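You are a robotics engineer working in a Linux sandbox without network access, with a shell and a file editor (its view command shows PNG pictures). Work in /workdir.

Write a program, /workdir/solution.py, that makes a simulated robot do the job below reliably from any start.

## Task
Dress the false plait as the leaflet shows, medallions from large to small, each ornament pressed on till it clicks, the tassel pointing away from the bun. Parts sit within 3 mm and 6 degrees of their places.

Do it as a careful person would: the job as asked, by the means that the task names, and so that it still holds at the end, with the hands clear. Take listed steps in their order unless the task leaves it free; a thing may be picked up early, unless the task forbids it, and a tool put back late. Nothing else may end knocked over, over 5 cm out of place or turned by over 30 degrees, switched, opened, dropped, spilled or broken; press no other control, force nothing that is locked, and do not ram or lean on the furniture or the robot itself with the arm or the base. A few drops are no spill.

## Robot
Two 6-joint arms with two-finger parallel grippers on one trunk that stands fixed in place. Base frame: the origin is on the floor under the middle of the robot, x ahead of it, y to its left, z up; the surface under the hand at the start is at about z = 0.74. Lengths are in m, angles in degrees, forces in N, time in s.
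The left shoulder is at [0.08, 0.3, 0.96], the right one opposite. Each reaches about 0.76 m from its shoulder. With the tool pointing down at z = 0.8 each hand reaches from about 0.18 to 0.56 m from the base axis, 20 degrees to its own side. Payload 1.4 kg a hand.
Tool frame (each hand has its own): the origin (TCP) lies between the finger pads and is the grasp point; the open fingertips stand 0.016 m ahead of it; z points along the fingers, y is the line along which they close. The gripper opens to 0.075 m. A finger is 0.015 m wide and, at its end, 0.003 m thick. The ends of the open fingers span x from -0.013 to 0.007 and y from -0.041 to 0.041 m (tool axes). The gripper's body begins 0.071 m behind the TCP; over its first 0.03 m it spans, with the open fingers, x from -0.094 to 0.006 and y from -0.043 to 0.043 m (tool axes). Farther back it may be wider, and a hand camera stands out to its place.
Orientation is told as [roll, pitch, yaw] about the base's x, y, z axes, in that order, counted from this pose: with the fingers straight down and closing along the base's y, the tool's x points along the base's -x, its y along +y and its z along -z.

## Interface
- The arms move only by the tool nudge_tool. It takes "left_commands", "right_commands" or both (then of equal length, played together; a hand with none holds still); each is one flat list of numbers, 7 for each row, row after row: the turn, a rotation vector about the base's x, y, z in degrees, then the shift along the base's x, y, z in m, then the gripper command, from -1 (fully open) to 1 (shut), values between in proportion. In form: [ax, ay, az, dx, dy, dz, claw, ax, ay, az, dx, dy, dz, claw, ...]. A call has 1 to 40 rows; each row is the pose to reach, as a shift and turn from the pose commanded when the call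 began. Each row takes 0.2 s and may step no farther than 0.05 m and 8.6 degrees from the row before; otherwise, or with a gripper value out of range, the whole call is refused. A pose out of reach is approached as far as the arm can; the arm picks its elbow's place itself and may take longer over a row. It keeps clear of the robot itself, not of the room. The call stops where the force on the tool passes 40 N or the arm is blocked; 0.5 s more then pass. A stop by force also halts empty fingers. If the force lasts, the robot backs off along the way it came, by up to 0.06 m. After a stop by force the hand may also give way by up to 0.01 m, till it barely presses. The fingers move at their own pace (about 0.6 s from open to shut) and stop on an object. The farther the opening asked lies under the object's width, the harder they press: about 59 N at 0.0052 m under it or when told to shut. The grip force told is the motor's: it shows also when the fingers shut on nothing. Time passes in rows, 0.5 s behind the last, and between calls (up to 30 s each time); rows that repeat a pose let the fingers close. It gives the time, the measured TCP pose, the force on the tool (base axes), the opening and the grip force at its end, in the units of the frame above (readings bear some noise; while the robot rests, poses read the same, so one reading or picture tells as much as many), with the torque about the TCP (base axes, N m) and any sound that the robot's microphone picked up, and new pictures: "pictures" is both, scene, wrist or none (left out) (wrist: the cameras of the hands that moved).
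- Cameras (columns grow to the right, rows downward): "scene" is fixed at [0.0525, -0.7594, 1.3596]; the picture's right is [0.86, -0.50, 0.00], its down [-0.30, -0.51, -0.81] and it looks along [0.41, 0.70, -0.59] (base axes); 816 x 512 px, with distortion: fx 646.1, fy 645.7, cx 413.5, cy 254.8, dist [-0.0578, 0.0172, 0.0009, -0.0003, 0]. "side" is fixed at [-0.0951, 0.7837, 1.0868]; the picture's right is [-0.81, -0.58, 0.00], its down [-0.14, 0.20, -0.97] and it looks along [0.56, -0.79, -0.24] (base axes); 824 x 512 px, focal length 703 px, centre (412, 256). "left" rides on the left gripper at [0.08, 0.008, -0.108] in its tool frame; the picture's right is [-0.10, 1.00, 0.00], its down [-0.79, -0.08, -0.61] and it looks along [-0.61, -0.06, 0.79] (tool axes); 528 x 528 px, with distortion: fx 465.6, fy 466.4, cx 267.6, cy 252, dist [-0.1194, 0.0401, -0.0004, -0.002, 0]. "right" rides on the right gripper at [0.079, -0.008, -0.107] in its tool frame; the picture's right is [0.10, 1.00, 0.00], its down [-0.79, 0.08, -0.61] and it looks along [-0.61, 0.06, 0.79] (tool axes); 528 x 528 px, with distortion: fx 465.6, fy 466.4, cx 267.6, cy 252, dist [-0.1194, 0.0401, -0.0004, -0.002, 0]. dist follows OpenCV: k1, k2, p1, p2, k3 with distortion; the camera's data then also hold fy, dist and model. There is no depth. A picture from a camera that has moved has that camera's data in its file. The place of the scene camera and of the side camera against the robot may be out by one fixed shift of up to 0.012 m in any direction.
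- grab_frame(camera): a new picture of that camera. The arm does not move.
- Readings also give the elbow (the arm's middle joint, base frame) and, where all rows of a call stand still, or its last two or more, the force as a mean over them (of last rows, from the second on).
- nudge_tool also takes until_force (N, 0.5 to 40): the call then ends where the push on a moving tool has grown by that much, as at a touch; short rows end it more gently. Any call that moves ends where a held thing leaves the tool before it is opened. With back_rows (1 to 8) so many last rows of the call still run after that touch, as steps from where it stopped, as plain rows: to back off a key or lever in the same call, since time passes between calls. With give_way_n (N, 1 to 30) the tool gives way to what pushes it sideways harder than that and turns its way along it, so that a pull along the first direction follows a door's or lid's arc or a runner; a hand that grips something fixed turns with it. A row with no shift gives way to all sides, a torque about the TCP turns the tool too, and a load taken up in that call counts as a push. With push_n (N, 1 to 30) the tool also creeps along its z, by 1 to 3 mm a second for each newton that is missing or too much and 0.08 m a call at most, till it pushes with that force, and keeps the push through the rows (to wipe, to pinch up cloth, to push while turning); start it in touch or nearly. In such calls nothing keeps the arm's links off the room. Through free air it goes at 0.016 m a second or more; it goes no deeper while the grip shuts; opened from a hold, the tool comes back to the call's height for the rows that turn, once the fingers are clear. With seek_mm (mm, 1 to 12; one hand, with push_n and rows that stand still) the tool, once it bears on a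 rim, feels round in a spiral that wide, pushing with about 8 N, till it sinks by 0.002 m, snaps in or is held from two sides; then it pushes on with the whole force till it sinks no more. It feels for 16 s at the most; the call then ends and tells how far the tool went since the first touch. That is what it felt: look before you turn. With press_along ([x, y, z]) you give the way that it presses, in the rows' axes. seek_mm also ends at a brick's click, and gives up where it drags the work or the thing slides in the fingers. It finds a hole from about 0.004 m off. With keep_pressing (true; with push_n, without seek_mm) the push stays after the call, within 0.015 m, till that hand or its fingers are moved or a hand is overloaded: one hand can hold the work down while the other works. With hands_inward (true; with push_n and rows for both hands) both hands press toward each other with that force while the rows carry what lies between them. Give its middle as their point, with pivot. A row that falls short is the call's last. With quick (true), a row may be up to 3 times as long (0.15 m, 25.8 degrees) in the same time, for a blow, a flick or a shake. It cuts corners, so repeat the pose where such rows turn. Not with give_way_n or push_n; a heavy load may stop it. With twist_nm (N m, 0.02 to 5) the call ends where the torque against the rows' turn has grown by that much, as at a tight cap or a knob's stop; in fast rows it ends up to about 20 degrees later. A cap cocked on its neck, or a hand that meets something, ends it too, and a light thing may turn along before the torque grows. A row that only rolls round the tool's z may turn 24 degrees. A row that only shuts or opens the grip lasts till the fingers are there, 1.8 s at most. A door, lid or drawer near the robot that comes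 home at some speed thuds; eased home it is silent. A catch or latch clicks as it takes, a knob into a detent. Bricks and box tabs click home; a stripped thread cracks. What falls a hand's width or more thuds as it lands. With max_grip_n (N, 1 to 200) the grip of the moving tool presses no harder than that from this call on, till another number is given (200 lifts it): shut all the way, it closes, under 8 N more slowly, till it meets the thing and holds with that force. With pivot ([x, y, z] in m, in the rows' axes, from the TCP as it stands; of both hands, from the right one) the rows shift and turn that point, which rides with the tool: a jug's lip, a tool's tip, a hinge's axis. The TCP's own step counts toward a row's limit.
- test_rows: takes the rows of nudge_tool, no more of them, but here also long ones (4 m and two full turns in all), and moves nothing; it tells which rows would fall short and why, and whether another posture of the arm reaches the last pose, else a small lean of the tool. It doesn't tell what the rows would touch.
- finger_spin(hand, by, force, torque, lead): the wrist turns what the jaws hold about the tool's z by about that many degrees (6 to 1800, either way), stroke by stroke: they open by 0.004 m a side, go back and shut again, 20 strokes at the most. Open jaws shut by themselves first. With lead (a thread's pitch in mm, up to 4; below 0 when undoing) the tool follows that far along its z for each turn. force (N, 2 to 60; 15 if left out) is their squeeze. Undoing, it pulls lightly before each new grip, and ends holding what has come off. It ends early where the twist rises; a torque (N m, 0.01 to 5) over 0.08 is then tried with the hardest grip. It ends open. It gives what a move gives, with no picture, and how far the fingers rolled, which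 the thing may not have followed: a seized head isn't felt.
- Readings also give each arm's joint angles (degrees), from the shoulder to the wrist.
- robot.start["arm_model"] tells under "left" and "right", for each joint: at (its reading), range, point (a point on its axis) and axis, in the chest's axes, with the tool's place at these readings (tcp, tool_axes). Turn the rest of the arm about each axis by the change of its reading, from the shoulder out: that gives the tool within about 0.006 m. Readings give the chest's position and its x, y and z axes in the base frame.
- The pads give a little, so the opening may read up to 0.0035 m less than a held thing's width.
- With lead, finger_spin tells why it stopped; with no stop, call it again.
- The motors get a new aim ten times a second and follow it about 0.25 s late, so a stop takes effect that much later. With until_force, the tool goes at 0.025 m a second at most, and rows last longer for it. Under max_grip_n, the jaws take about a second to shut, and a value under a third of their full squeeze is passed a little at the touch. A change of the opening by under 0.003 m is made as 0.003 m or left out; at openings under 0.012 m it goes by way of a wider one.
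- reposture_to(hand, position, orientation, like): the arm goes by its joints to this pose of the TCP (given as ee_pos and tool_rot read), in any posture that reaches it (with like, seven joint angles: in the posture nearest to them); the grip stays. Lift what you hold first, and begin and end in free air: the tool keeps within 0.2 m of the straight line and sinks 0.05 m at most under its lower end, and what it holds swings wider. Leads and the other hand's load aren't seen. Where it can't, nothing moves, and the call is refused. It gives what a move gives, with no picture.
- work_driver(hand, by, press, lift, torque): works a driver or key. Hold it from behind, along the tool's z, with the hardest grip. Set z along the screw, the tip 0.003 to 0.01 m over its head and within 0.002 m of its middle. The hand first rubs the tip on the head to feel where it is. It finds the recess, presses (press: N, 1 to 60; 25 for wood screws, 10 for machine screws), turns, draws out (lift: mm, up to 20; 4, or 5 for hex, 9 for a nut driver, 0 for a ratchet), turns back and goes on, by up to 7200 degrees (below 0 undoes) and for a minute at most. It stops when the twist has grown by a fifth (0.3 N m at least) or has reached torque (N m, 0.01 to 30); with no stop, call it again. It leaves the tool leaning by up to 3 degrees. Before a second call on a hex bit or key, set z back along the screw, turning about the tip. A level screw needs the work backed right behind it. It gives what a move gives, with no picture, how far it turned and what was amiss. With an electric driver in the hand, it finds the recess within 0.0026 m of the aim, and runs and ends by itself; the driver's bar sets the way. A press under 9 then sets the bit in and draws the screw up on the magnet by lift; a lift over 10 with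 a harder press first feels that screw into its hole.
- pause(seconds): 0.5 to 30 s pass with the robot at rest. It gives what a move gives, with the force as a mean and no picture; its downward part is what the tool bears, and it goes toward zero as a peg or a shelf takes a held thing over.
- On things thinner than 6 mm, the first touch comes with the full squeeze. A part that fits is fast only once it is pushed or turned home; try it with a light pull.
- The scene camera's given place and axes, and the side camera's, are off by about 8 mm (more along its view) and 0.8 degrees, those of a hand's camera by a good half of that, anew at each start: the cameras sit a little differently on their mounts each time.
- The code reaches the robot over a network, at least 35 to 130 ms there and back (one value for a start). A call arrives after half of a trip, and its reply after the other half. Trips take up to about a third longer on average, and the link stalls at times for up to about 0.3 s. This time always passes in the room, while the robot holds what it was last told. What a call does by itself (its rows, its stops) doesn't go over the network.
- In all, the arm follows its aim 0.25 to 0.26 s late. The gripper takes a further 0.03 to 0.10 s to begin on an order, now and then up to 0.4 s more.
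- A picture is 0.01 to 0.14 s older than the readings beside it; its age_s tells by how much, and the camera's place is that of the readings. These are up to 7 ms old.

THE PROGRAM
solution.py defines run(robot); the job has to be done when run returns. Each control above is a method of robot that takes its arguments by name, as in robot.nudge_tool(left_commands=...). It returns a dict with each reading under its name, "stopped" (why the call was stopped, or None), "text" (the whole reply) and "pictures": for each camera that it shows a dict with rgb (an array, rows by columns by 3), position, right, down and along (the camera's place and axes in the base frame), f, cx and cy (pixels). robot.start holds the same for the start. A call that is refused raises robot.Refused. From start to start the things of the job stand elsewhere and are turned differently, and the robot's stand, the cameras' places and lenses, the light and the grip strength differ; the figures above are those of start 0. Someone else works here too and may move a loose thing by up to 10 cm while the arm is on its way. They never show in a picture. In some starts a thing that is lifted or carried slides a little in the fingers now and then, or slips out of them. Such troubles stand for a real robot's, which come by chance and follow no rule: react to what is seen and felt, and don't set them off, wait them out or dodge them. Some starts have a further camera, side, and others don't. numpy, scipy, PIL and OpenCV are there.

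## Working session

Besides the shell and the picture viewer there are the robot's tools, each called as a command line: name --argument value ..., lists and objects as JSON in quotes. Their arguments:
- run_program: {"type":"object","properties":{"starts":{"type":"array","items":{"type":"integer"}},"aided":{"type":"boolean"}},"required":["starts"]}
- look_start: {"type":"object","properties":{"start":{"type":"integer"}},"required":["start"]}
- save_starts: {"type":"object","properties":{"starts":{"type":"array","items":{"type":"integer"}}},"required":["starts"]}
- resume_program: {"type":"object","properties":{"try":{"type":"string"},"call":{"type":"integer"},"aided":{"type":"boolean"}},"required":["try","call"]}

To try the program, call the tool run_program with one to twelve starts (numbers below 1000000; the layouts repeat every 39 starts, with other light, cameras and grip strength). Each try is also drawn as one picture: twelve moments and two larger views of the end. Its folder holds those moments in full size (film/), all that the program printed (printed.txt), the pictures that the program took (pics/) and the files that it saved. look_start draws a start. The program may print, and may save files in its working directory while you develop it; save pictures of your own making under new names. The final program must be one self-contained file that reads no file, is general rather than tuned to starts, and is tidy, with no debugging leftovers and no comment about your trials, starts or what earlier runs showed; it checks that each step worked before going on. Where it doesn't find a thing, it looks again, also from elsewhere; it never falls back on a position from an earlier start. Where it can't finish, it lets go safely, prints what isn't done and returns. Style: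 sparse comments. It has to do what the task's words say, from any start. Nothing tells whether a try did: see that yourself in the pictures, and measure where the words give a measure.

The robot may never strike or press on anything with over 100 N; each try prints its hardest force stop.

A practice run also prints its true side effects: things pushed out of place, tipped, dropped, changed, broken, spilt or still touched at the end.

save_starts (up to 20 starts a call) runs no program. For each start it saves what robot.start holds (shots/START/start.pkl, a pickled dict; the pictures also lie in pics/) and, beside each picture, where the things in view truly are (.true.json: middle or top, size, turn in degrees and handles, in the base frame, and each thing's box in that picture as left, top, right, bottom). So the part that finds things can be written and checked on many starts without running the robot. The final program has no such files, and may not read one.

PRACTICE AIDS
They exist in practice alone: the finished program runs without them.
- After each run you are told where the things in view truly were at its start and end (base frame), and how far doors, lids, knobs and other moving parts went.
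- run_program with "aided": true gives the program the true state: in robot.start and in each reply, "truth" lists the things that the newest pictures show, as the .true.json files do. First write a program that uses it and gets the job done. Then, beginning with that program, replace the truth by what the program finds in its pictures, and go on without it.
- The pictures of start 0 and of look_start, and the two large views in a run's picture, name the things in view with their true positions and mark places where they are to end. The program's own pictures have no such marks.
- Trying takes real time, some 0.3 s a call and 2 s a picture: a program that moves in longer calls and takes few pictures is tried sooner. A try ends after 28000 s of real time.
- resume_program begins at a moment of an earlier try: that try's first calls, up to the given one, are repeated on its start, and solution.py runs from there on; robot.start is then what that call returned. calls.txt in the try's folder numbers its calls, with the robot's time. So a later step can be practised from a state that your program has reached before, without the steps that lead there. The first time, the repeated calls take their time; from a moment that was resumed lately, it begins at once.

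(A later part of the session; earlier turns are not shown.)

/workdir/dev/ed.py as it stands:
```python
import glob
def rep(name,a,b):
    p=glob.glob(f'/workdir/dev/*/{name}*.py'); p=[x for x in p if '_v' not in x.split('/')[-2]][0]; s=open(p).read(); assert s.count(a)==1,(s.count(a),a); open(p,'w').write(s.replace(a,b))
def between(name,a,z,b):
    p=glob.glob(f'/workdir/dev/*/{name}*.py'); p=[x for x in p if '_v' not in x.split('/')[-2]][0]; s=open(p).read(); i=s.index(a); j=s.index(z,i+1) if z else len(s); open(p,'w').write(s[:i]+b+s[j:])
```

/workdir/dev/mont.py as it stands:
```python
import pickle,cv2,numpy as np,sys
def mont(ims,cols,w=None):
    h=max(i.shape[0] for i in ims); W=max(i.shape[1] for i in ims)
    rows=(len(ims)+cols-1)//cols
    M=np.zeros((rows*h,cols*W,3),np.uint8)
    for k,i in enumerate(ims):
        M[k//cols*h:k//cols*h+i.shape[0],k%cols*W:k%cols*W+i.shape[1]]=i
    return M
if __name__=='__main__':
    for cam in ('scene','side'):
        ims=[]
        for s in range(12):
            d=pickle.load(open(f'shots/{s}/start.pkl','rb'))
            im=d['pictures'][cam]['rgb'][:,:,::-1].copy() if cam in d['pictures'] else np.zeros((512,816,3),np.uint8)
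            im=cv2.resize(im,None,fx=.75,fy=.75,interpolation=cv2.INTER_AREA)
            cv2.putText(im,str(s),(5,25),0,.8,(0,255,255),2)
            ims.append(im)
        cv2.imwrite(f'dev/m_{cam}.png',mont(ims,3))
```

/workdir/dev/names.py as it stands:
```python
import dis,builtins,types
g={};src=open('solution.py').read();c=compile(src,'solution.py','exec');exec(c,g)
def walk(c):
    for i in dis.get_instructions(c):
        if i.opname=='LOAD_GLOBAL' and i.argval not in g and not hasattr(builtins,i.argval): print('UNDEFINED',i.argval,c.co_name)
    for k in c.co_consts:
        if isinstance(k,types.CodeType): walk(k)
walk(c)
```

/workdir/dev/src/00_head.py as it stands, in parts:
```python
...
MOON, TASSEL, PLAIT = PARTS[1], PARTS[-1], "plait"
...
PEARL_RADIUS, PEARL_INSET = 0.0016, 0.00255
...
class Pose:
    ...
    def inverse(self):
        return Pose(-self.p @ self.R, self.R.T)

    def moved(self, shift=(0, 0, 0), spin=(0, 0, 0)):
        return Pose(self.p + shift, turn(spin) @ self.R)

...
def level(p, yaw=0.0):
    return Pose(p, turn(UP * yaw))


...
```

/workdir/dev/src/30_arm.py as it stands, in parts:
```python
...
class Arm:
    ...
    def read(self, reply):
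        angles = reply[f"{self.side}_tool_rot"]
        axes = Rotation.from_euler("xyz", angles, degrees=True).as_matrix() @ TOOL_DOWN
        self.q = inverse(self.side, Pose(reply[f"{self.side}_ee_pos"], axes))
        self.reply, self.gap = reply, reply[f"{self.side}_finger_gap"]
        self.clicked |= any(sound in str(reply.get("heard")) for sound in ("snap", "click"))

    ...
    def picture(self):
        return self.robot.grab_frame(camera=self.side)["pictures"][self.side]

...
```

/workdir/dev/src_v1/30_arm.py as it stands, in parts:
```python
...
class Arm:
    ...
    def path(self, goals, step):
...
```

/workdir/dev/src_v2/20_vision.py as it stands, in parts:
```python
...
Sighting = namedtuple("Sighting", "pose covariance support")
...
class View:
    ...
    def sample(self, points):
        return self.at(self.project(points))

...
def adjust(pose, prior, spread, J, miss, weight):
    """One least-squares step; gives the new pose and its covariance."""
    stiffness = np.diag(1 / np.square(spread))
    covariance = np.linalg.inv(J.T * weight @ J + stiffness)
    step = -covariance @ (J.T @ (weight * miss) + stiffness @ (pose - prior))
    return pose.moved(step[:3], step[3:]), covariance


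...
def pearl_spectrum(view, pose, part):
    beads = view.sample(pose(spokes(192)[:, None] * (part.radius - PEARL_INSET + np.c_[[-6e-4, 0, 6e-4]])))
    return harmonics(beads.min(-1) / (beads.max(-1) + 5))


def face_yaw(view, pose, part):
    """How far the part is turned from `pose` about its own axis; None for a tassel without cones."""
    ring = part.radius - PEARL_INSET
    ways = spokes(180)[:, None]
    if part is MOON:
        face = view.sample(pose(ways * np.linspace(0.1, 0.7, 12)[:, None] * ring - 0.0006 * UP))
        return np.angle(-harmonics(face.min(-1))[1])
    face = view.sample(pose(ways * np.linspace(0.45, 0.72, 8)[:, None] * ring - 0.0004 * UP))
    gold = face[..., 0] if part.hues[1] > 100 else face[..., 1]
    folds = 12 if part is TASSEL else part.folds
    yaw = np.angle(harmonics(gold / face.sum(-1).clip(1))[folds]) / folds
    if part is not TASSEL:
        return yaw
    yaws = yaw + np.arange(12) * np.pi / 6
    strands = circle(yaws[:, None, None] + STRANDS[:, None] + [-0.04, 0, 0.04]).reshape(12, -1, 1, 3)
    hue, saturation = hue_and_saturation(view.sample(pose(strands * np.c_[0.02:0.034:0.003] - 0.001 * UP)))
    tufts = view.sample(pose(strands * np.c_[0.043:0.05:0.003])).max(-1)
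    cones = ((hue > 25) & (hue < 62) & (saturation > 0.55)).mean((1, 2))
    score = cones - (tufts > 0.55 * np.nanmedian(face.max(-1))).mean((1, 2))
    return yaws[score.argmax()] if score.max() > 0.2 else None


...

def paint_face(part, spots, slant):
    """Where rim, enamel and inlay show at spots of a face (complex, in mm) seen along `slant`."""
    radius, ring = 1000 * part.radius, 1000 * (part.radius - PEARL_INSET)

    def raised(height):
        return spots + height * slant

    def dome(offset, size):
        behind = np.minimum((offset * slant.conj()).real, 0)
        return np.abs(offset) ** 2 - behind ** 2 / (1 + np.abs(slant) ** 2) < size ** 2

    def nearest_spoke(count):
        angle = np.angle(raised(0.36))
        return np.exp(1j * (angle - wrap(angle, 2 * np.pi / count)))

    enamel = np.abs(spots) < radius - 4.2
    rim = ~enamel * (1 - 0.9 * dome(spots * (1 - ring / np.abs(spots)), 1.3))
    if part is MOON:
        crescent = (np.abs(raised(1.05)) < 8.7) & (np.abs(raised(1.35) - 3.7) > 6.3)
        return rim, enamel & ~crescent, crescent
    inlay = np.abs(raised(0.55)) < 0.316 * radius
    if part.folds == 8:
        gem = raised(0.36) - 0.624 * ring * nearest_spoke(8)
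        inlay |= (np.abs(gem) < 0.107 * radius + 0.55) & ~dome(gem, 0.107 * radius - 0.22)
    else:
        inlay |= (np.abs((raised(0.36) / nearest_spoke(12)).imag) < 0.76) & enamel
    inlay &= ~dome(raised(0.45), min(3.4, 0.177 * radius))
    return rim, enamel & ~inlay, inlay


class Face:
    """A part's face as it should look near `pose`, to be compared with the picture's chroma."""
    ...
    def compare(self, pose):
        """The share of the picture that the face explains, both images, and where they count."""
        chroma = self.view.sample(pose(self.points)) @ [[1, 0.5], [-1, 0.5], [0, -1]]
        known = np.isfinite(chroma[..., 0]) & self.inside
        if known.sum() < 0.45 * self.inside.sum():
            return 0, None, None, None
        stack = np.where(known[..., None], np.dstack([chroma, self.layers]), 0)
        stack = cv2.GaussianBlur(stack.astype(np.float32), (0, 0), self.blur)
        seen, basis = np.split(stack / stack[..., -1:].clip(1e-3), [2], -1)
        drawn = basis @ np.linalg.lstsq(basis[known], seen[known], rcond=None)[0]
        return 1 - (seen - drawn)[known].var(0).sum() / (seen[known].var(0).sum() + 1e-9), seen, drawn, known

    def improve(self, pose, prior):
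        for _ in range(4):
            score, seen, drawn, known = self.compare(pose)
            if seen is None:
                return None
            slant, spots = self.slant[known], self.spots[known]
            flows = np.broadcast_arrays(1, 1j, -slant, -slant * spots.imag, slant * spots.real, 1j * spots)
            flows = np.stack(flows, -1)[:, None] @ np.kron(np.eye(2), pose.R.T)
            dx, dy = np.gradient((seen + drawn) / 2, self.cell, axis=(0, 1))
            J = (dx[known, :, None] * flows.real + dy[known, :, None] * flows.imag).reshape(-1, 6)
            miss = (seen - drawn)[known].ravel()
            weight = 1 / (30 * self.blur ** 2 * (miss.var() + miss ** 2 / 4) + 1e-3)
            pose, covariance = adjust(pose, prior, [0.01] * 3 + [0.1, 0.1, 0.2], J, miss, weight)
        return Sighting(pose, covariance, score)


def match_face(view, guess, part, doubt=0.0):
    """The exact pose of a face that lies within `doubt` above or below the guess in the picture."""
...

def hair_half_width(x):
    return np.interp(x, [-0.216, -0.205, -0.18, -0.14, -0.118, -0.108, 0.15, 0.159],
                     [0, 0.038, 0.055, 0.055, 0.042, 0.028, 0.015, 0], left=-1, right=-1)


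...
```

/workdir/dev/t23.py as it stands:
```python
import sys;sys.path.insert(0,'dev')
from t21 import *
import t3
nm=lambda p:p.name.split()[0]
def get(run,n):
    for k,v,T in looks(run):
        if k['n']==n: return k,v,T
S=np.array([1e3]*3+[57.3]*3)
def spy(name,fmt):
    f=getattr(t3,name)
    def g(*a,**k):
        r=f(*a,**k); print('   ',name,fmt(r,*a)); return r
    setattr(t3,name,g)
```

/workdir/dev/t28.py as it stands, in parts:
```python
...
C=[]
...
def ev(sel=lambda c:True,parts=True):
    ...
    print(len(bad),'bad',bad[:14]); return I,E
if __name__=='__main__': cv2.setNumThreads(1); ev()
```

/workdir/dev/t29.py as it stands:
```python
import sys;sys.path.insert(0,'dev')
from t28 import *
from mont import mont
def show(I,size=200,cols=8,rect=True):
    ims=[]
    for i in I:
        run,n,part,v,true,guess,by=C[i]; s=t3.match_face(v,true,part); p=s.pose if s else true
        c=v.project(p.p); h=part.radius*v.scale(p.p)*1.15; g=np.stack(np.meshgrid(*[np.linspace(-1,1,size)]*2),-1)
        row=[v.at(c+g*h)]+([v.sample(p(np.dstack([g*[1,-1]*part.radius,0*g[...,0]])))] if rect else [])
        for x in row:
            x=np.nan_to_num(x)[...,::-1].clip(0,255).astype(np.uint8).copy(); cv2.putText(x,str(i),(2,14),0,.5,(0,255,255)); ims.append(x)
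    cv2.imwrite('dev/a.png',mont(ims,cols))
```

View /workdir/dev/a.png

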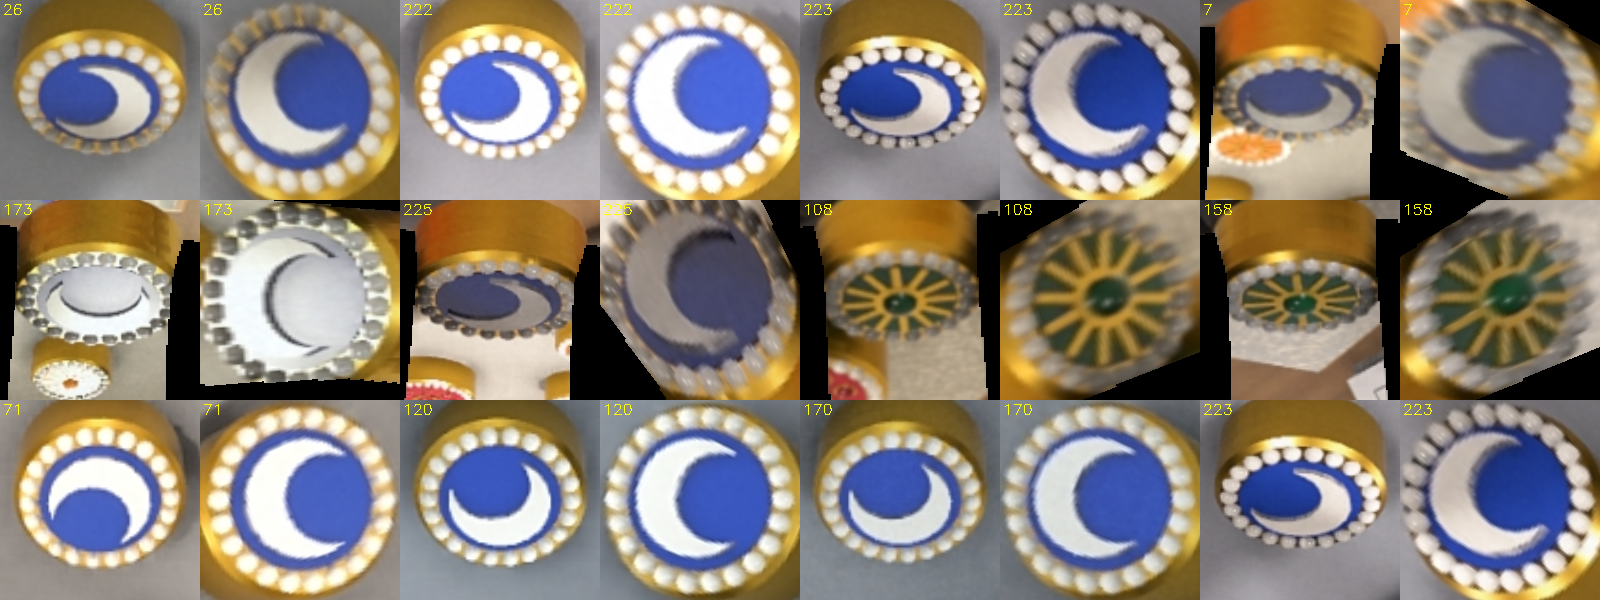

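```bash
cd /workdir && export OMP_NUM_THREADS=1 && cd dev && python3 - <<'E'
from ed import *
rep('20','''        crescent = (np.abs(raised(1.05)) < 8.7) & (np.abs(raised(1.35) - 3.7) > 6.3)
''','''        slices = raised(np.linspace(MP[0], MP[1], 3)[:, None, None])
        crescent = ((np.abs(slices) < MP[2]) & (np.abs(slices - MP[3]) > MP[4])).any(0)
''')
rep('20','''    if part is MOON:
        yaw = np.angle(pearl_spectrum(view, best.pose, part)[part.pearls]) / part.pearls
        best = best._replace(pose=best.pose @ level([0, 0, 0], yaw))
''','')
E
cd .. && cat > dev/t30.py <<'E'
import sys;sys.path.insert(0,'dev')
from t28 import *
from scipy.optimize import minimize
cv2.setNumThreads(1)
t3.MP=np.array([0,1.3,8.5,3.7,6.6])
M=[c for c in C if c[2] is MOON and c[6]!='bring']
for it in range(3):
    D=[]
    for run,n,part,v,true,guess,by in M:
        s=t3.match_face(v,true,part)
        if s:
            p=s.pose@level([0,0,0],(true-s.pose)[5]); p=p@level([0,0,0],np.angle(pearl_spectrum(v,p,part)[22])/22); D.append((v,p))
    def f(x):
        t3.MP=x; return -np.mean([Face(v,p,MOON,1.1).compare(p)[0] for v,p in D])
    o=minimize(f,t3.MP,method='Nelder-Mead',options=dict(maxfev=110,initial_simplex=t3.MP+np.vstack([np.zeros(5),np.eye(5)*.25]))); t3.MP=o.x; print(o.x,o.fun)
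    ev(lambda c:c[2] is MOON,False)
E
python3 dev/t30.py
```

```text
[0.13 1.13 8.62 3.75 6.6 ] -0.9681293964385986
bring ALL    33 none 0 mean [ 3.1  0.1  0.  -0.4  2.6] sd [2.2 0.7 0.6 0.8 4.4] sc 0.92 min 0.88
pick  ALL    25 none 0 mean [-0.4  0.2  0.1  0.5 -0.4] sd [5.1 0.8 0.4 2.2 2.1] sc 0.95 min 0.65
misfi ALL    6 none 0 mean [-1.1 -0.2  0.1 -0.9 -3.4] sd [4.7 0.5 0.4 1.1 6.9] sc 0.96 min 0.88
17 bad [(6, 'moon', 'b'), (28, 'moon', 'b'), (176, 'moon', 'm'), (224, 'moon', 'b'), (225, 'moon', 'b'), (226, 'moon', 'b'), (286, 'moon', 'b'), (346, 'moon', 'b'), (348, 'moon', 'p'), (350, 'moon', 'b'), (351, 'moon', 'b'), (399, 'moon', 'b'), (401, 'moon', 'b'), (462, 'moon', 'p')]
[0.12 1.11 8.66 3.78 6.64] -0.9683136940002441
bring ALL    33 none 0 mean [ 3.2  0.1  0.  -0.4  2.7] sd [2.2 0.7 0.6 0.8 4.4] sc 0.92 min 0.88
pick  ALL    25 none 0 mean [-0.2  0.2  0.1  0.5 -0.3] sd [5.2 0.8 0.4 2.2 2.1] sc 0.95 min 0.65
misfi ALL    6 none 0 mean [-1.  -0.2  0.1 -0.9 -3.3] sd [4.8 0.5 0.4 1.1 6.9] sc 0.96 min 0.88
18 bad [(6, 'moon', 'b'), (28, 'moon', 'b'), (176, 'moon', 'm'), (224, 'moon', 'b'), (225, 'moon', 'b'), (226, 'moon', 'b'), (286, 'moon', 'b'), (346, 'moon', 'b'), (348, 'moon', 'p'), (350, 'moon', 'b'), (351, 'moon', 'b'), (352, 'moon', 'b'), (399, 'moon', 'b'), (401, 'moon', 'b')]
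[0.1  1.12 8.65 3.74 6.65] -0.9683090448379517
bring ALL    33 none 0 mean [ 3.2  0.1  0.1 -0.4  2.7] sd [2.2 0.7 0.6 0.8 4.4] sc 0.92 min 0.88
pick  ALL    25 none 0 mean [-0.2  0.2  0.1  0.5 -0.2] sd [5.3 0.8 0.4 2.2 2.1] sc 0.95 min 0.65
misfi ALL    6 none 0 mean [-1.  -0.2  0.1 -0.9 -3.3] sd [4.8 0.5 0.4 1.1 6.9] sc 0.96 min 0.88
18 bad [(6, 'moon', 'b'), (28, 'moon', 'b'), (176, 'moon', 'm'), (224, 'moon', 'b'), (225, 'moon', 'b'), (226, 'moon', 'b'), (286, 'moon', 'b'), (346, 'moon', 'b'), (348, 'moon', 'p'), (350, 'moon', 'b'), (351, 'moon', 'b'), (352, 'moon', 'b'), (399, 'moon', 'b'), (401, 'moon', 'b')]
```

```bash
cd /workdir && export OMP_NUM_THREADS=1 && cd dev && python3 - <<'E'
from ed import *
rep('20','''np.linspace(MP[0], MP[1], 3)''','np.linspace(0.1, 1.1, 3)')
rep('20','''< MP[2]) & (np.abs(slices - MP[3]) > MP[4])''','''< 8.65) & (np.abs(slices - 3.75) > 6.65)''')
E
cd .. && cat > dev/t31.py <<'E'
import sys;sys.path.insert(0,'dev')
from t28 import *
cv2.setNumThreads(1)
src=open('dev/src/20_vision.py').read(); src=src[src.index('def paint_face'):src.index('def hair_half')]
def variant(*reps):
    s=src
    for a,b in reps:
        assert a in s,a
        s=s.replace(a,b)
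    exec(s,vars(t3))
def norm(p,k=30,sig=0): return ('        chroma = self.view.sample(pose(self.points)) @ [[1, 0.5], [-1, 0.5], [0, -1]]\n',f'''        rgb = self.view.sample(pose(self.points)); br = rgb.mean(-1)
        if {sig}: br = cv2.GaussianBlur(np.nan_to_num(br)*self.inside,(0,0),{sig})/cv2.GaussianBlur(np.float32(np.isfinite(br)*self.inside),(0,0),{sig}).clip(1e-3)
        chroma = rgb @ [[1, 0.5], [-1, 0.5], [0, -1]] * (130/(br[...,None]+{k}))**{p}
''')
proj=[('        return 1 - (seen','        self.basis = basis[known]\n        return 1 - (seen'),
 ('''            J = (dx[known, :, None] * flows.real + dy[known, :, None] * flows.imag).reshape(-1, 6)
''','''            J = (dx[known, :, None] * flows.real + dy[known, :, None] * flows.imag).reshape(-1, 12)
            J = (J - self.basis @ np.linalg.lstsq(self.basis, J, rcond=None)[0]).reshape(-1, 6)
''')]
drawn=('(seen + drawn) / 2','drawn')
sel=lambda c:c[2] is MOON and c[6]=='bring'
if __name__=='__main__':
  for name,v in dict(n1=[norm(1)],n5=[norm(.5)],nl=[norm(1,30,6)],proj=proj,pd=proj+[drawn],pn=proj+[norm(1)],pnd=proj+[norm(1),drawn],pn5d=proj+[norm(.5),drawn]).items():
    variant(*v); print(name,end=' '); ev(sel,False)
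E
python3 dev/t31.py | grep -v bad
```

```text
n1 bring ALL    33 none 0 mean [ 2.8  0.1  0.2 -0.9  2.1] sd [1.9 0.7 0.6 0.7 3.4] sc 0.94 min 0.92
n5 bring ALL    33 none 0 mean [ 2.8  0.1  0.1 -0.7  2.3] sd [2.  0.7 0.6 0.7 3.9] sc 0.93 min 0.90
nl bring ALL    33 none 0 mean [ 4.   0.1  0.1 -0.6  2.5] sd [2.1 0.7 0.6 0.7 3.9] sc 0.93 min 0.89
proj bring ALL    33 none 0 mean [ 3.8  0.1  0.1 -0.3  3. ] sd [2.4 0.7 0.6 0.8 3.7] sc 0.92 min 0.89
pd bring ALL    33 none 0 mean [ 2.1  0.1  0.2 -0.9  1.3] sd [2.2 0.7 0.6 0.9 2.2] sc 0.92 min 0.84
pn bring ALL    33 none 0 mean [ 3.6  0.1  0.1 -0.8  2. ] sd [2.2 0.7 0.6 0.8 2.7] sc 0.94 min 0.92
pnd bring ALL    33 none 0 mean [ 2.6  0.1  0.2 -1.1  0.2] sd [2.6 0.7 0.7 1.2 2.9] sc 0.94 min 0.80
pn5d bring ALL    33 none 0 mean [ 1.9  0.1  0.2 -1.1  0.7] sd [2.6 0.7 0.6 0.7 1.6] sc 0.93 min 0.72
```

```bash
cd /workdir && export OMP_NUM_THREADS=1 && cat > dev/t32.py <<'E'
import sys;sys.path.insert(0,'dev')
from t31 import *
def pearls(h=0): return [('''        self.layers = np.dstack([layers, *shading, np.ones(self.spots.shape)])
''',f'''        band = np.exp(-((np.abs(self.spots) - part.radius + PEARL_INSET) / 0.002) ** 2)
        beads = band * np.exp(1j * part.pearls * np.angle(self.spots + {h} * self.slant)) * (blur < 2.5)
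        self.layers = np.dstack([layers, *shading, beads.real, beads.imag, np.ones(self.spots.shape)])
''')]
sel=lambda c:c[6]=='bring' and (c[2] is MOON or c[1]%2==0 and c[2].radius<.016)
def rob(I,E):
    for m in (True,False):
        e=E[[(C[i][2] is MOON)==m for i in I]]; md=np.nanmedian(e,0)
        print('   moon' if m else '   rest','none',np.isnan(e[:,0]).sum(),'med',md.round(2),'p85',np.nanpercentile(np.abs(e-md),85,axis=0).round(1)[[0,3,4]],'max',np.nanmax(np.abs(e),0).round(1)[:5],'min sc %.2f'%np.nanmin(e[:,5]))
import contextlib,io
def go(V,sel=sel):
  for name,v in V.items():
    variant(*v); print(name)
    with contextlib.redirect_stdout(io.StringIO()): r=ev(sel,False)
    rob(*r)
if __name__=='__main__':
  go(dict(pnd=proj+[norm(1),drawn],pn5d=proj+[norm(.5),drawn],pndP=proj+[norm(1),drawn]+pearls(),pn5dP=proj+[norm(.5),drawn]+pearls(),pnP=proj+[norm(1)]+pearls(),pndP5=proj+[norm(1),drawn]+pearls(.0005)))
E
python3 dev/t32.py
```

```text
pnd
   moon none 0 med [ 2.09 -0.    0.12 -1.12  0.71  0.94] p85 [3.  1.2 2.8] max [12.9  1.5  1.4  3.9 13.4] min sc 0.80
   rest none 0 med [-0.51 -0.01  0.3  -0.12  0.04  0.88] p85 [1.4 0.8 0.5] max [4.  1.3 1.3 1.9 1.2] min sc 0.66
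pn5d
   moon none 0 med [ 1.9   0.01  0.13 -1.04  0.88  0.93] p85 [2.8 1.  2.6] max [8.3 1.4 1.4 2.7 4.2] min sc 0.72
   rest none 0 med [-0.72 -0.02  0.27 -0.04  0.01  0.88] p85 [1.5 0.8 0.5] max [3.4 1.3 1.3 1.7 1.2] min sc 0.69
pndP
   moon none 0 med [ 1.53 -0.    0.11 -0.91  0.81  0.96] p85 [2.9 1.1 2.3] max [5.1 1.4 1.3 2.4 4.9] min sc 0.70
   rest none 0 med [-0.66 -0.02  0.27 -0.07 -0.03  0.9 ] p85 [1.3 0.8 0.5] max [3.1 1.3 1.3 1.5 1.2] min sc 0.67
pn5dP
   moon none 0 med [ 1.43  0.01  0.1  -0.59  1.09  0.95] p85 [2.5 1.  2.4] max [4.6 1.4 1.3 2.1 4.2] min sc 0.88
   rest none 0 med [-1.05 -0.02  0.26  0.1  -0.06  0.9 ] p85 [1.5 0.8 0.5] max [2.9 1.3 1.3 1.3 1.2] min sc 0.70
pnP
   moon none 0 med [ 2.18 -0.    0.09 -0.7   1.64  0.96] p85 [2.6 1.1 2.5] max [9.7 1.4 1.3 2.2 8.4] min sc 0.92
   rest none 0 med [-0.54 -0.02  0.25  0.03 -0.03  0.91] p85 [1.5 0.8 0.6] max [12.1  1.3 12.4  6.4  5.6] min sc 0.75
pndP5
   moon none 0 med [ 1.89 -0.    0.07 -0.83  1.06  0.95] p85 [3.1 1.1 3.4] max [6.5 1.4 1.3 2.3 7.4] min sc 0.78
   rest none 0 med [-0.34 -0.01  0.25 -0.04 -0.02  0.9 ] p85 [1.5 0.7 0.5] max [3.9 1.3 1.3 1.4 1.3] min sc 0.66
```

```bash
cd /workdir && export OMP_NUM_THREADS=1 && cd dev && python3 - <<'E'
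from ed import *
between('20','class Face:','def hair_half_width','''class Face:
    """A part's face as it should look near `pose`, to be compared with the picture's chroma."""

    def __init__(self, view, pose, part, blur):
        self.view, self.blur, self.cell = view, blur, part.radius / 36
        steps = (np.arange(216) - 107.5) * self.cell / 3
        spots = steps[:, None] + 1j * steps
        eye = pose.inverse()(view.camera.p)
        slant = (complex(*eye[:2]) - spots) / max(eye[2], 0.01)
        layers = np.dstack(paint_face(part, 1000 * spots, slant)).astype(np.float32)
        layers = cv2.GaussianBlur(layers, (0, 0), 2)[1::3, 1::3]
        self.spots, self.slant = spots[1::3, 1::3], slant[1::3, 1::3]
        self.points = np.dstack([self.spots.real, self.spots.imag, np.zeros(self.spots.shape)])
        shading = [layers[..., :2] * self.points[..., [axis]] / part.radius for axis in (0, 1)]
        off_ring = (np.abs(self.spots) - part.radius + PEARL_INSET) / 0.002
        pearls = np.exp(1j * part.pearls * np.angle(self.spots) - off_ring ** 2) * (blur < 2.5)
        self.layers = np.dstack([layers, *shading, pearls.real, pearls.imag, np.ones(self.spots.shape)])
        self.inside = np.abs(self.spots - 0.0005 * self.slant) < part.radius - 0.0006

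    def improve(self, pose, prior):
        """Slide the face into place; its support is the share of the picture that it explains."""
        for _ in range(4):
            colours = self.view.sample(pose(self.points))
            chroma = colours @ [[1, 0.5], [-1, 0.5], [0, -1]] / np.sqrt(colours.mean(-1, keepdims=True) / 130 + 0.23)
            known = np.isfinite(chroma[..., 0]) & self.inside
            if known.sum() < 0.45 * self.inside.sum():
                return None
            stack = np.where(known[..., None], np.dstack([chroma, self.layers]), 0)
            stack = cv2.GaussianBlur(stack.astype(np.float32), (0, 0), self.blur)
            seen, basis = np.split(stack / stack[..., -1:].clip(1e-3), [2], -1)
            mixing = np.linalg.pinv(basis[known].astype(float))
            drawn = basis @ (mixing @ seen[known])
            miss = (seen - drawn)[known]
            score = 1 - miss.var(0).sum() / (seen[known].var(0).sum() + 1e-9)

            slant, spots = self.slant[known], self.spots[known]
            flows = np.broadcast_arrays(1, 1j, -slant, -slant * spots.imag, slant * spots.real, 1j * spots)
            flows = np.stack(flows, -1)[:, None] @ np.kron(np.eye(2), pose.R.T)
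            dx, dy = np.gradient(drawn, self.cell, axis=(0, 1))
            J = (dx[known, :, None] * flows.real + dy[known, :, None] * flows.imag).reshape(-1, 12)
            J = (J - basis[known] @ (mixing @ J)).reshape(-1, 6)
            weight = 1 / (30 * self.blur ** 2 * (miss.var() + miss ** 2 / 4) + 1e-3)
            pose, covariance = adjust(pose, prior, [0.01] * 3 + [0.1, 0.1, 0.2], J, miss.ravel(), weight.ravel())
        return Sighting(pose, covariance, score)


def match_face(view, guess, part, doubt=0.0):
    """The exact pose of a face that lies within `doubt` above or below the guess in the picture."""
    poses = [guess.moved(view.camera.R[:, 1] * by) for by in np.arange(-doubt, doubt + 1e-4, 0.002)]
    for blur, kept in ((3, 4), (2, 1), (1.1, 1)):
        face = Face(view, poses[0], part, blur)
        sightings = sorted(filter(None, (face.improve(pose, guess) for pose in poses)), key=lambda s: -s.support)
        if not sightings:
            return None
        poses = [sighting.pose for sighting in sightings[:kept]]
    best = sightings[0]
    if part is MOON:
        yaw = np.angle(pearl_spectrum(view, best.pose, part)[part.pearls]) / part.pearls
        best = best._replace(pose=best.pose @ level([0, 0, 0], yaw))
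    return best if best.support > 0.65 else None


''')
E
cd .. && python3 - <<'E'
import sys;sys.path.insert(0,'dev')
from t29 import *
cv2.setNumThreads(1)
I,E=ev(parts=False); o=np.argsort(np.nan_to_num(E[:,5]))[:16]
for i in o: print(i,C[i][0][4:],C[i][1],C[i][2].name[:6],C[i][6],E[i])
show(o,rect=False)
E
```

```text
bring ALL    273 none 0 mean [ 0.  -0.1  0.3  0.1 -0. ] sd [1.8 0.6 0.5 0.7 0.4] sc 0.90 min 0.68
pick  ALL    199 none 3 mean [ 0.4 -0.   0.   0.  -0. ] sd [1.4 0.6 0.2 0.9 1. ] sc 0.97 min 0.65
misfi ALL    36 none 0 mean [-0.4 -0.   0.1 -0.4 -0.4] sd [2.4 0.4 0.3 0.4 2.2] sc 0.97 min 0.89
9 bad [(176, 'moon', 'm'), (215, 'head', 'p'), (218, 'head', 'b'), (219, 'head', 'b'), (220, 'head', 'b'), (241, 'seco', 'p'), (271, 'tass', 'p'), (348, 'moon', 'p'), (462, 'moon', 'p')]
462 start8 24 moon pick [nan nan nan nan nan nan]
271 start15 73 tassel pick [nan nan nan nan nan nan]
241 start15 37 second pick [nan nan nan nan nan nan]
348 start34 25 moon pick [-12.16   2.56  -1.87  10.9   12.36   0.65]
219 start15 13 head j bring [11.07 -0.02  0.89  0.25 -1.1   0.68]
218 start15 12 head j bring [10.41  0.05  0.61 -0.38 -1.34  0.69]
220 start15 14 head j bring [10.41 -1.76  1.69  0.46 -1.1   0.69]
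260 start15 59 fifth  bring [-1.4   0.48  0.63  1.18 -0.4   0.7 ]
261 start15 60 fifth  bring [-1.21 -1.09  0.8   0.72  0.15  0.7 ]
158 start13 56 fifth  bring [-2.56 -0.75 -0.52  0.35 -0.14  0.78]
157 start13 55 fifth  bring [-1.99 -0.81  0.17  0.78 -0.19  0.78]
156 start13 54 fifth  bring [-2.37 -0.57 -0.23  0.69 -0.39  0.78]
385 start34 67 fifth  bring [-0.18  0.43  0.26 -0.05  0.09  0.79]
384 start34 66 fifth  bring [-0.43 -0.02  0.23 -0.28 -0.24  0.79]
383 start34 65 fifth  bring [-0.31 -0.13  0.07  0.38 -0.01  0.79]
393 start4 10 head j bring [-0.2  -0.5   0.42 -0.28  0.18  0.79]
```

View /workdir/dev/a.png

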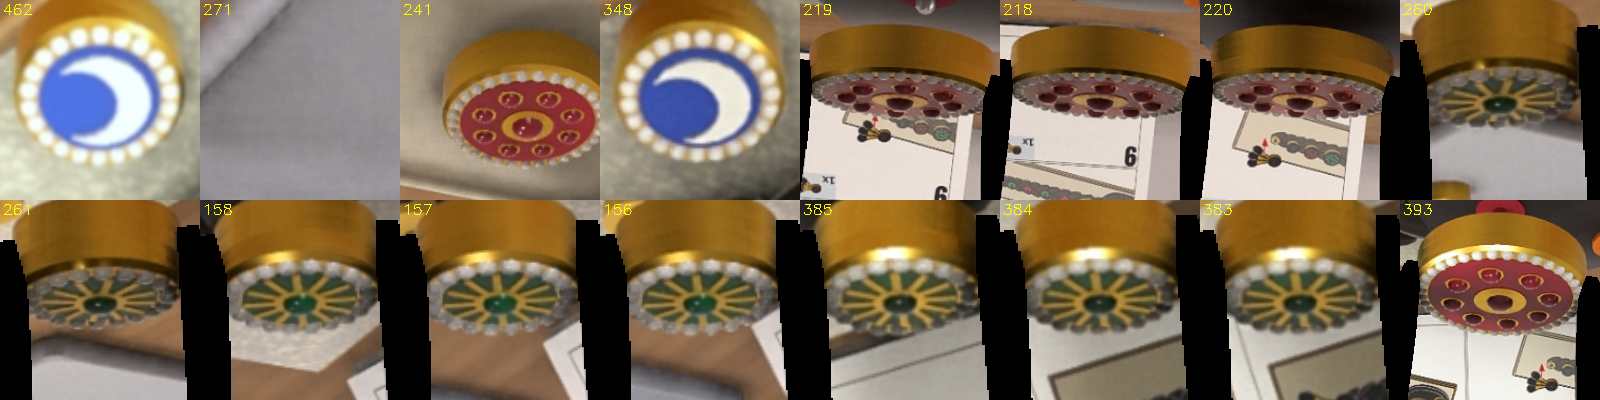

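```bash
cd /workdir; wc -l dev/src/*; cat dev/build.sh; cat dev/ed.py
```

```text
  113 dev/src/00_head.py
   66 dev/src/10_kin.py
  454 dev/src/20_vision.py
  198 dev/src/30_arm.py
   76 dev/src/40_map.py
  131 dev/src/50_plan.py
  228 dev/src/60_job.py
 1266 total
#!/bin/bash
# build.sh -> final solution;  build.sh log [exp..] -> solution + logger + trace + experiments
cd /workdir
if [ -z "$1" ]; then cat dev/src/*.py > solution.py
else shift; cat dev/src/*.py $(for e in "$@"; do echo dev/exp/$e.py; done) dev/exp/logger.py dev/exp/trace.py > solution.py; fi
python3 dev/names.py; wc -l solution.py
import glob
def rep(name,a,b):
    p=glob.glob(f'/workdir/dev/*/{name}*.py'); p=[x for x in p if '_v' not in x.split('/')[-2]][0]; s=open(p).read(); assert s.count(a)==1,(s.count(a),a); open(p,'w').write(s.replace(a,b))
def between(name,a,z,b):
    p=glob.glob(f'/workdir/dev/*/{name}*.py'); p=[x for x in p if '_v' not in x.split('/')[-2]][0]; s=open(p).read(); i=s.index(a); j=s.index(z,i+1) if z else len(s); open(p,'w').write(s[:i]+b+s[j:])
```

```bash
cd /workdir; cat dev/src/00* dev/src/10*
```

```text
"""Dress the false plait: find each ornament, carry it to its stud and press it home."""
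from collections import namedtuple
from contextlib import suppress
from itertools import chain, combinations, product

import cv2
import numpy as np
from scipy.ndimage import gaussian_filter1d, maximum_filter
from scipy.spatial.transform import Rotation

UP = np.array([0.0, 0.0, 1.0])

# The kit in the leaflet's order. Studs are in the plait's frame, whose x runs
# from the bun to the tassel. A face repeats `folds` times in a full turn.
Part = namedtuple("Part", "name radius pearls hues folds stud pad")
PARTS = [
    Part("head jewel", 0.0250, 38, (-25, 22), 8, (-0.142, 0.0), "red"),
    Part("moon", 0.0145, 22, (190, 270), 1, (-0.187, -0.026), "blue"),
    Part("sun", 0.0145, 22, (15, 50), 12, (-0.187, 0.026), "orange"),
    Part("first medallion", 0.0230, 35, (60, 170), 8, (-0.075, 0.0), "green"),
    Part("second medallion", 0.0205, 31, (-25, 24), 8, (-0.021, 0.0), "red"),
    Part("third medallion", 0.0180, 27, (60, 170), 8, (0.028, 0.0), "green"),
    Part("fourth medallion", 0.0155, 23, (-25, 21), 8, (0.072, 0.0), "red"),
    Part("fifth medallion", 0.0130, 20, (38, 170), 12, (0.111, 0.0), "green"),
    Part("tassel", 0.0130, 20, (-25, 33), 1, (0.148, 0.0), "yellow"),
]
MOON, TASSEL, PLAIT = PARTS[1], PARTS[-1], "plait"
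PAD_CHROMA = {"red": (1, -1, 0), "green": (-1, 1, 0), "blue": (-1, 0, 1),
              "orange": (1, 0, -1), "yellow": (0.5, 0.5, -1)}
PAD_RADIUS, PIN_RADIUS, PIN_HEIGHT = 0.0095, 0.0027, 0.0065
PEARL_RADIUS, PEARL_INSET = 0.0016, 0.00255
STRANDS = np.radians([-22, 0, 22])
FACE_HEIGHT = 0.011
FELT_HALF = np.array([0.216, 0.0585])
TABLE_Z, TRAY_Z, FELT_Z, PAD_Z = 0.740, 0.745, 0.754, 0.7728


class Setback(Exception):
    """A step did not work."""


def unit(v):
    return v / np.linalg.norm(v, axis=-1, keepdims=True)


def turn(vector):
    return cv2.Rodrigues(np.array(vector, float))[0]


def turn_vector(matrix):
    return Rotation.from_matrix(matrix).as_rotvec()


def circle(angles):
    return np.stack([np.cos(angles), np.sin(angles), np.zeros_like(angles)], -1)


def spokes(count):
    return circle(np.arange(count) * 2 * np.pi / count)


def wrap(angle, period=2 * np.pi):
    return (angle + period / 2) % period - period / 2


class Pose:
    """A rigid placing; `a @ b` chains two and `a(points)` maps points."""

    def __init__(self, p=(0, 0, 0), R=np.eye(3)):
        self.p, self.R = np.array(p, float), np.array(R, float)

    def __call__(self, points):
        return np.asarray(points) @ self.R.T + self.p

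    def __matmul__(self, other):
        return Pose(self(other.p), self.R @ other.R)

    def __sub__(self, other):
        return np.r_[self.p - other.p, turn_vector(self.R @ other.R.T)]

    def inverse(self):
        return Pose(-self.p @ self.R, self.R.T)

    def moved(self, shift=(0, 0, 0), spin=(0, 0, 0)):
        return Pose(self.p + shift, turn(spin) @ self.R)

    @property
    def yaw(self):
        return np.arctan2(self.R[1, 0] - self.R[0, 1], self.R[0, 0] + self.R[1, 1])

    @property
    def tilt(self):
        return np.arccos(np.clip(self.R[2, 2], -1, 1))


def level(p, yaw=0.0):
    return Pose(p, turn(UP * yaw))


def bulk(part):
    """Upright cylinders that hold a part, as x, y, top and radius in its frame."""
    discs = [(0, 0, 0.003, part.radius)]
    if part is TASSEL:
        discs += [(*way[:2] * far, top, size) for way in circle(STRANDS)
                  for far, top, size in ((0.018, 0, 0.003), (0.03, 0.003, 0.005), (0.046, 0.009, 0.009))]
    return np.array(discs)


def seat(part):
    """Where a part's face belongs, in the plait's frame."""
    return Pose([*part.stud, FACE_HEIGHT])


# ---------------------------------------------------------------- kinematics

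JOINT_POINTS = np.array([[0.06, 0, 0.9191], [0.08, 0, 0.96], [0.08, 0, 1.224],
                         [0.325, 0, 1.284], [0.3645, 0, 1.21], [0.325, 0, 1.1747]])
JOINT_AXES = np.array([[0, 0, 1.0], [0, 1, 0], [0, 1, 0], [0, 1, 0], [1, 0, 0], [0, 0, 1]])
JOINT_LIMITS = np.radians([[-140, -88, -88, -178, -88, -118], [140, 118, 85, -2, 88, 118]])
FOREARM = 0.06 + 0.245j
TOOL_DOWN = np.diag([-1.0, 1.0, -1.0])
TOOL_AT_ZERO = Pose([0.281, 0, 1.0437], TOOL_DOWN)
SHOULDER_Y = {"left": 0.3, "right": -0.3}
FULL_GAP = 0.075
FINGERTIP = np.array([0.0068, 0.00166, 0.0148])
PINCH = np.array([0.0005, 0.0, 0.0115])
FINGER_HULLS = [
    np.array([[0.0068, 0.0004, 0.0148], [0.0068, 0.003, 0.0148], [-0.002, 0, 0.016],
              [-0.012, 0, 0.006], [0.0045, 0, -0.001], [0.0045, 0.0065, -0.004],
              [-0.018, 0, -0.004], [-0.018, 0.006, -0.004]]),
    np.array([[0.0045, 0, -0.001], [0.0045, 0.0065, -0.004], [-0.018, 0, -0.004],
              [0, 0.003, -0.062], [0, 0.029, -0.062], [0, 0.027, -0.047],
              [-0.065, 0.003, -0.064], [-0.065, 0.029, -0.07]]),
]


def forward(side, q):
    """The tool's pose, and each joint's point and axis."""
    chain, points, axes = Pose([0, SHOULDER_Y[side], 0]), [], []
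    for point, axis, angle in zip(JOINT_POINTS, JOINT_AXES, q):
        points.append(chain(point))
        axes.append(chain.R @ axis)
        R = turn(axis * angle)
        chain = chain @ Pose(point - R @ point, R)
    return chain @ TOOL_AT_ZERO, np.array(points), np.array(axes)


def jacobian(at, points, axes):
    return np.vstack([np.cross(axes, at - points).T, axes.T])


def inverse(side, goal):
    """The joint angles that put the tool at goal; the elbow is straight where it is too far."""
    hand = goal @ TOOL_AT_ZERO.inverse()
    x, y, z = hand([0.325, 0, 1.21]) - [0.06, SHOULDER_Y[side], 0.96]
    swing = np.arctan2(y, x)
    R = turn(-swing * UP) @ hand.R
    pitch = np.arctan2(R[0, 2], R[2, 2])
    reach = complex(z, np.hypot(x, y) - 0.02) + 0.074 * np.exp(1j * pitch)
    upper, lower = 0.264, abs(FOREARM)
    bend = np.arccos(np.clip((abs(reach) ** 2 - upper ** 2 - lower ** 2) / (2 * upper * lower), -1, 1))
    shoulder, elbow = np.angle(reach / (upper + lower * np.exp(1j * bend))), bend - np.angle(FOREARM)
    return np.array([swing, shoulder, elbow, pitch - shoulder - elbow,
                     np.arcsin(-R[1, 2]), np.arctan2(R[1, 0], R[1, 1])])


def hand_axes(yaw, lean, roll=0.0):
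    """Tool axes with the fingers leaning outward by `lean` toward `yaw`."""
    return turn(UP * yaw) @ turn([0, -lean, 0]) @ turn([roll, 0, 0]) @ TOOL_DOWN


def hand_angles(axes):
    return Rotation.from_matrix(axes @ TOOL_DOWN).as_euler("ZYX") * [1, -1, 1]


def finger_hulls(gap):
    return [(hull + [0, gap / 2, 0]) * [1, sign, 1] for hull in FINGER_HULLS for sign in (-1, 1)]
```

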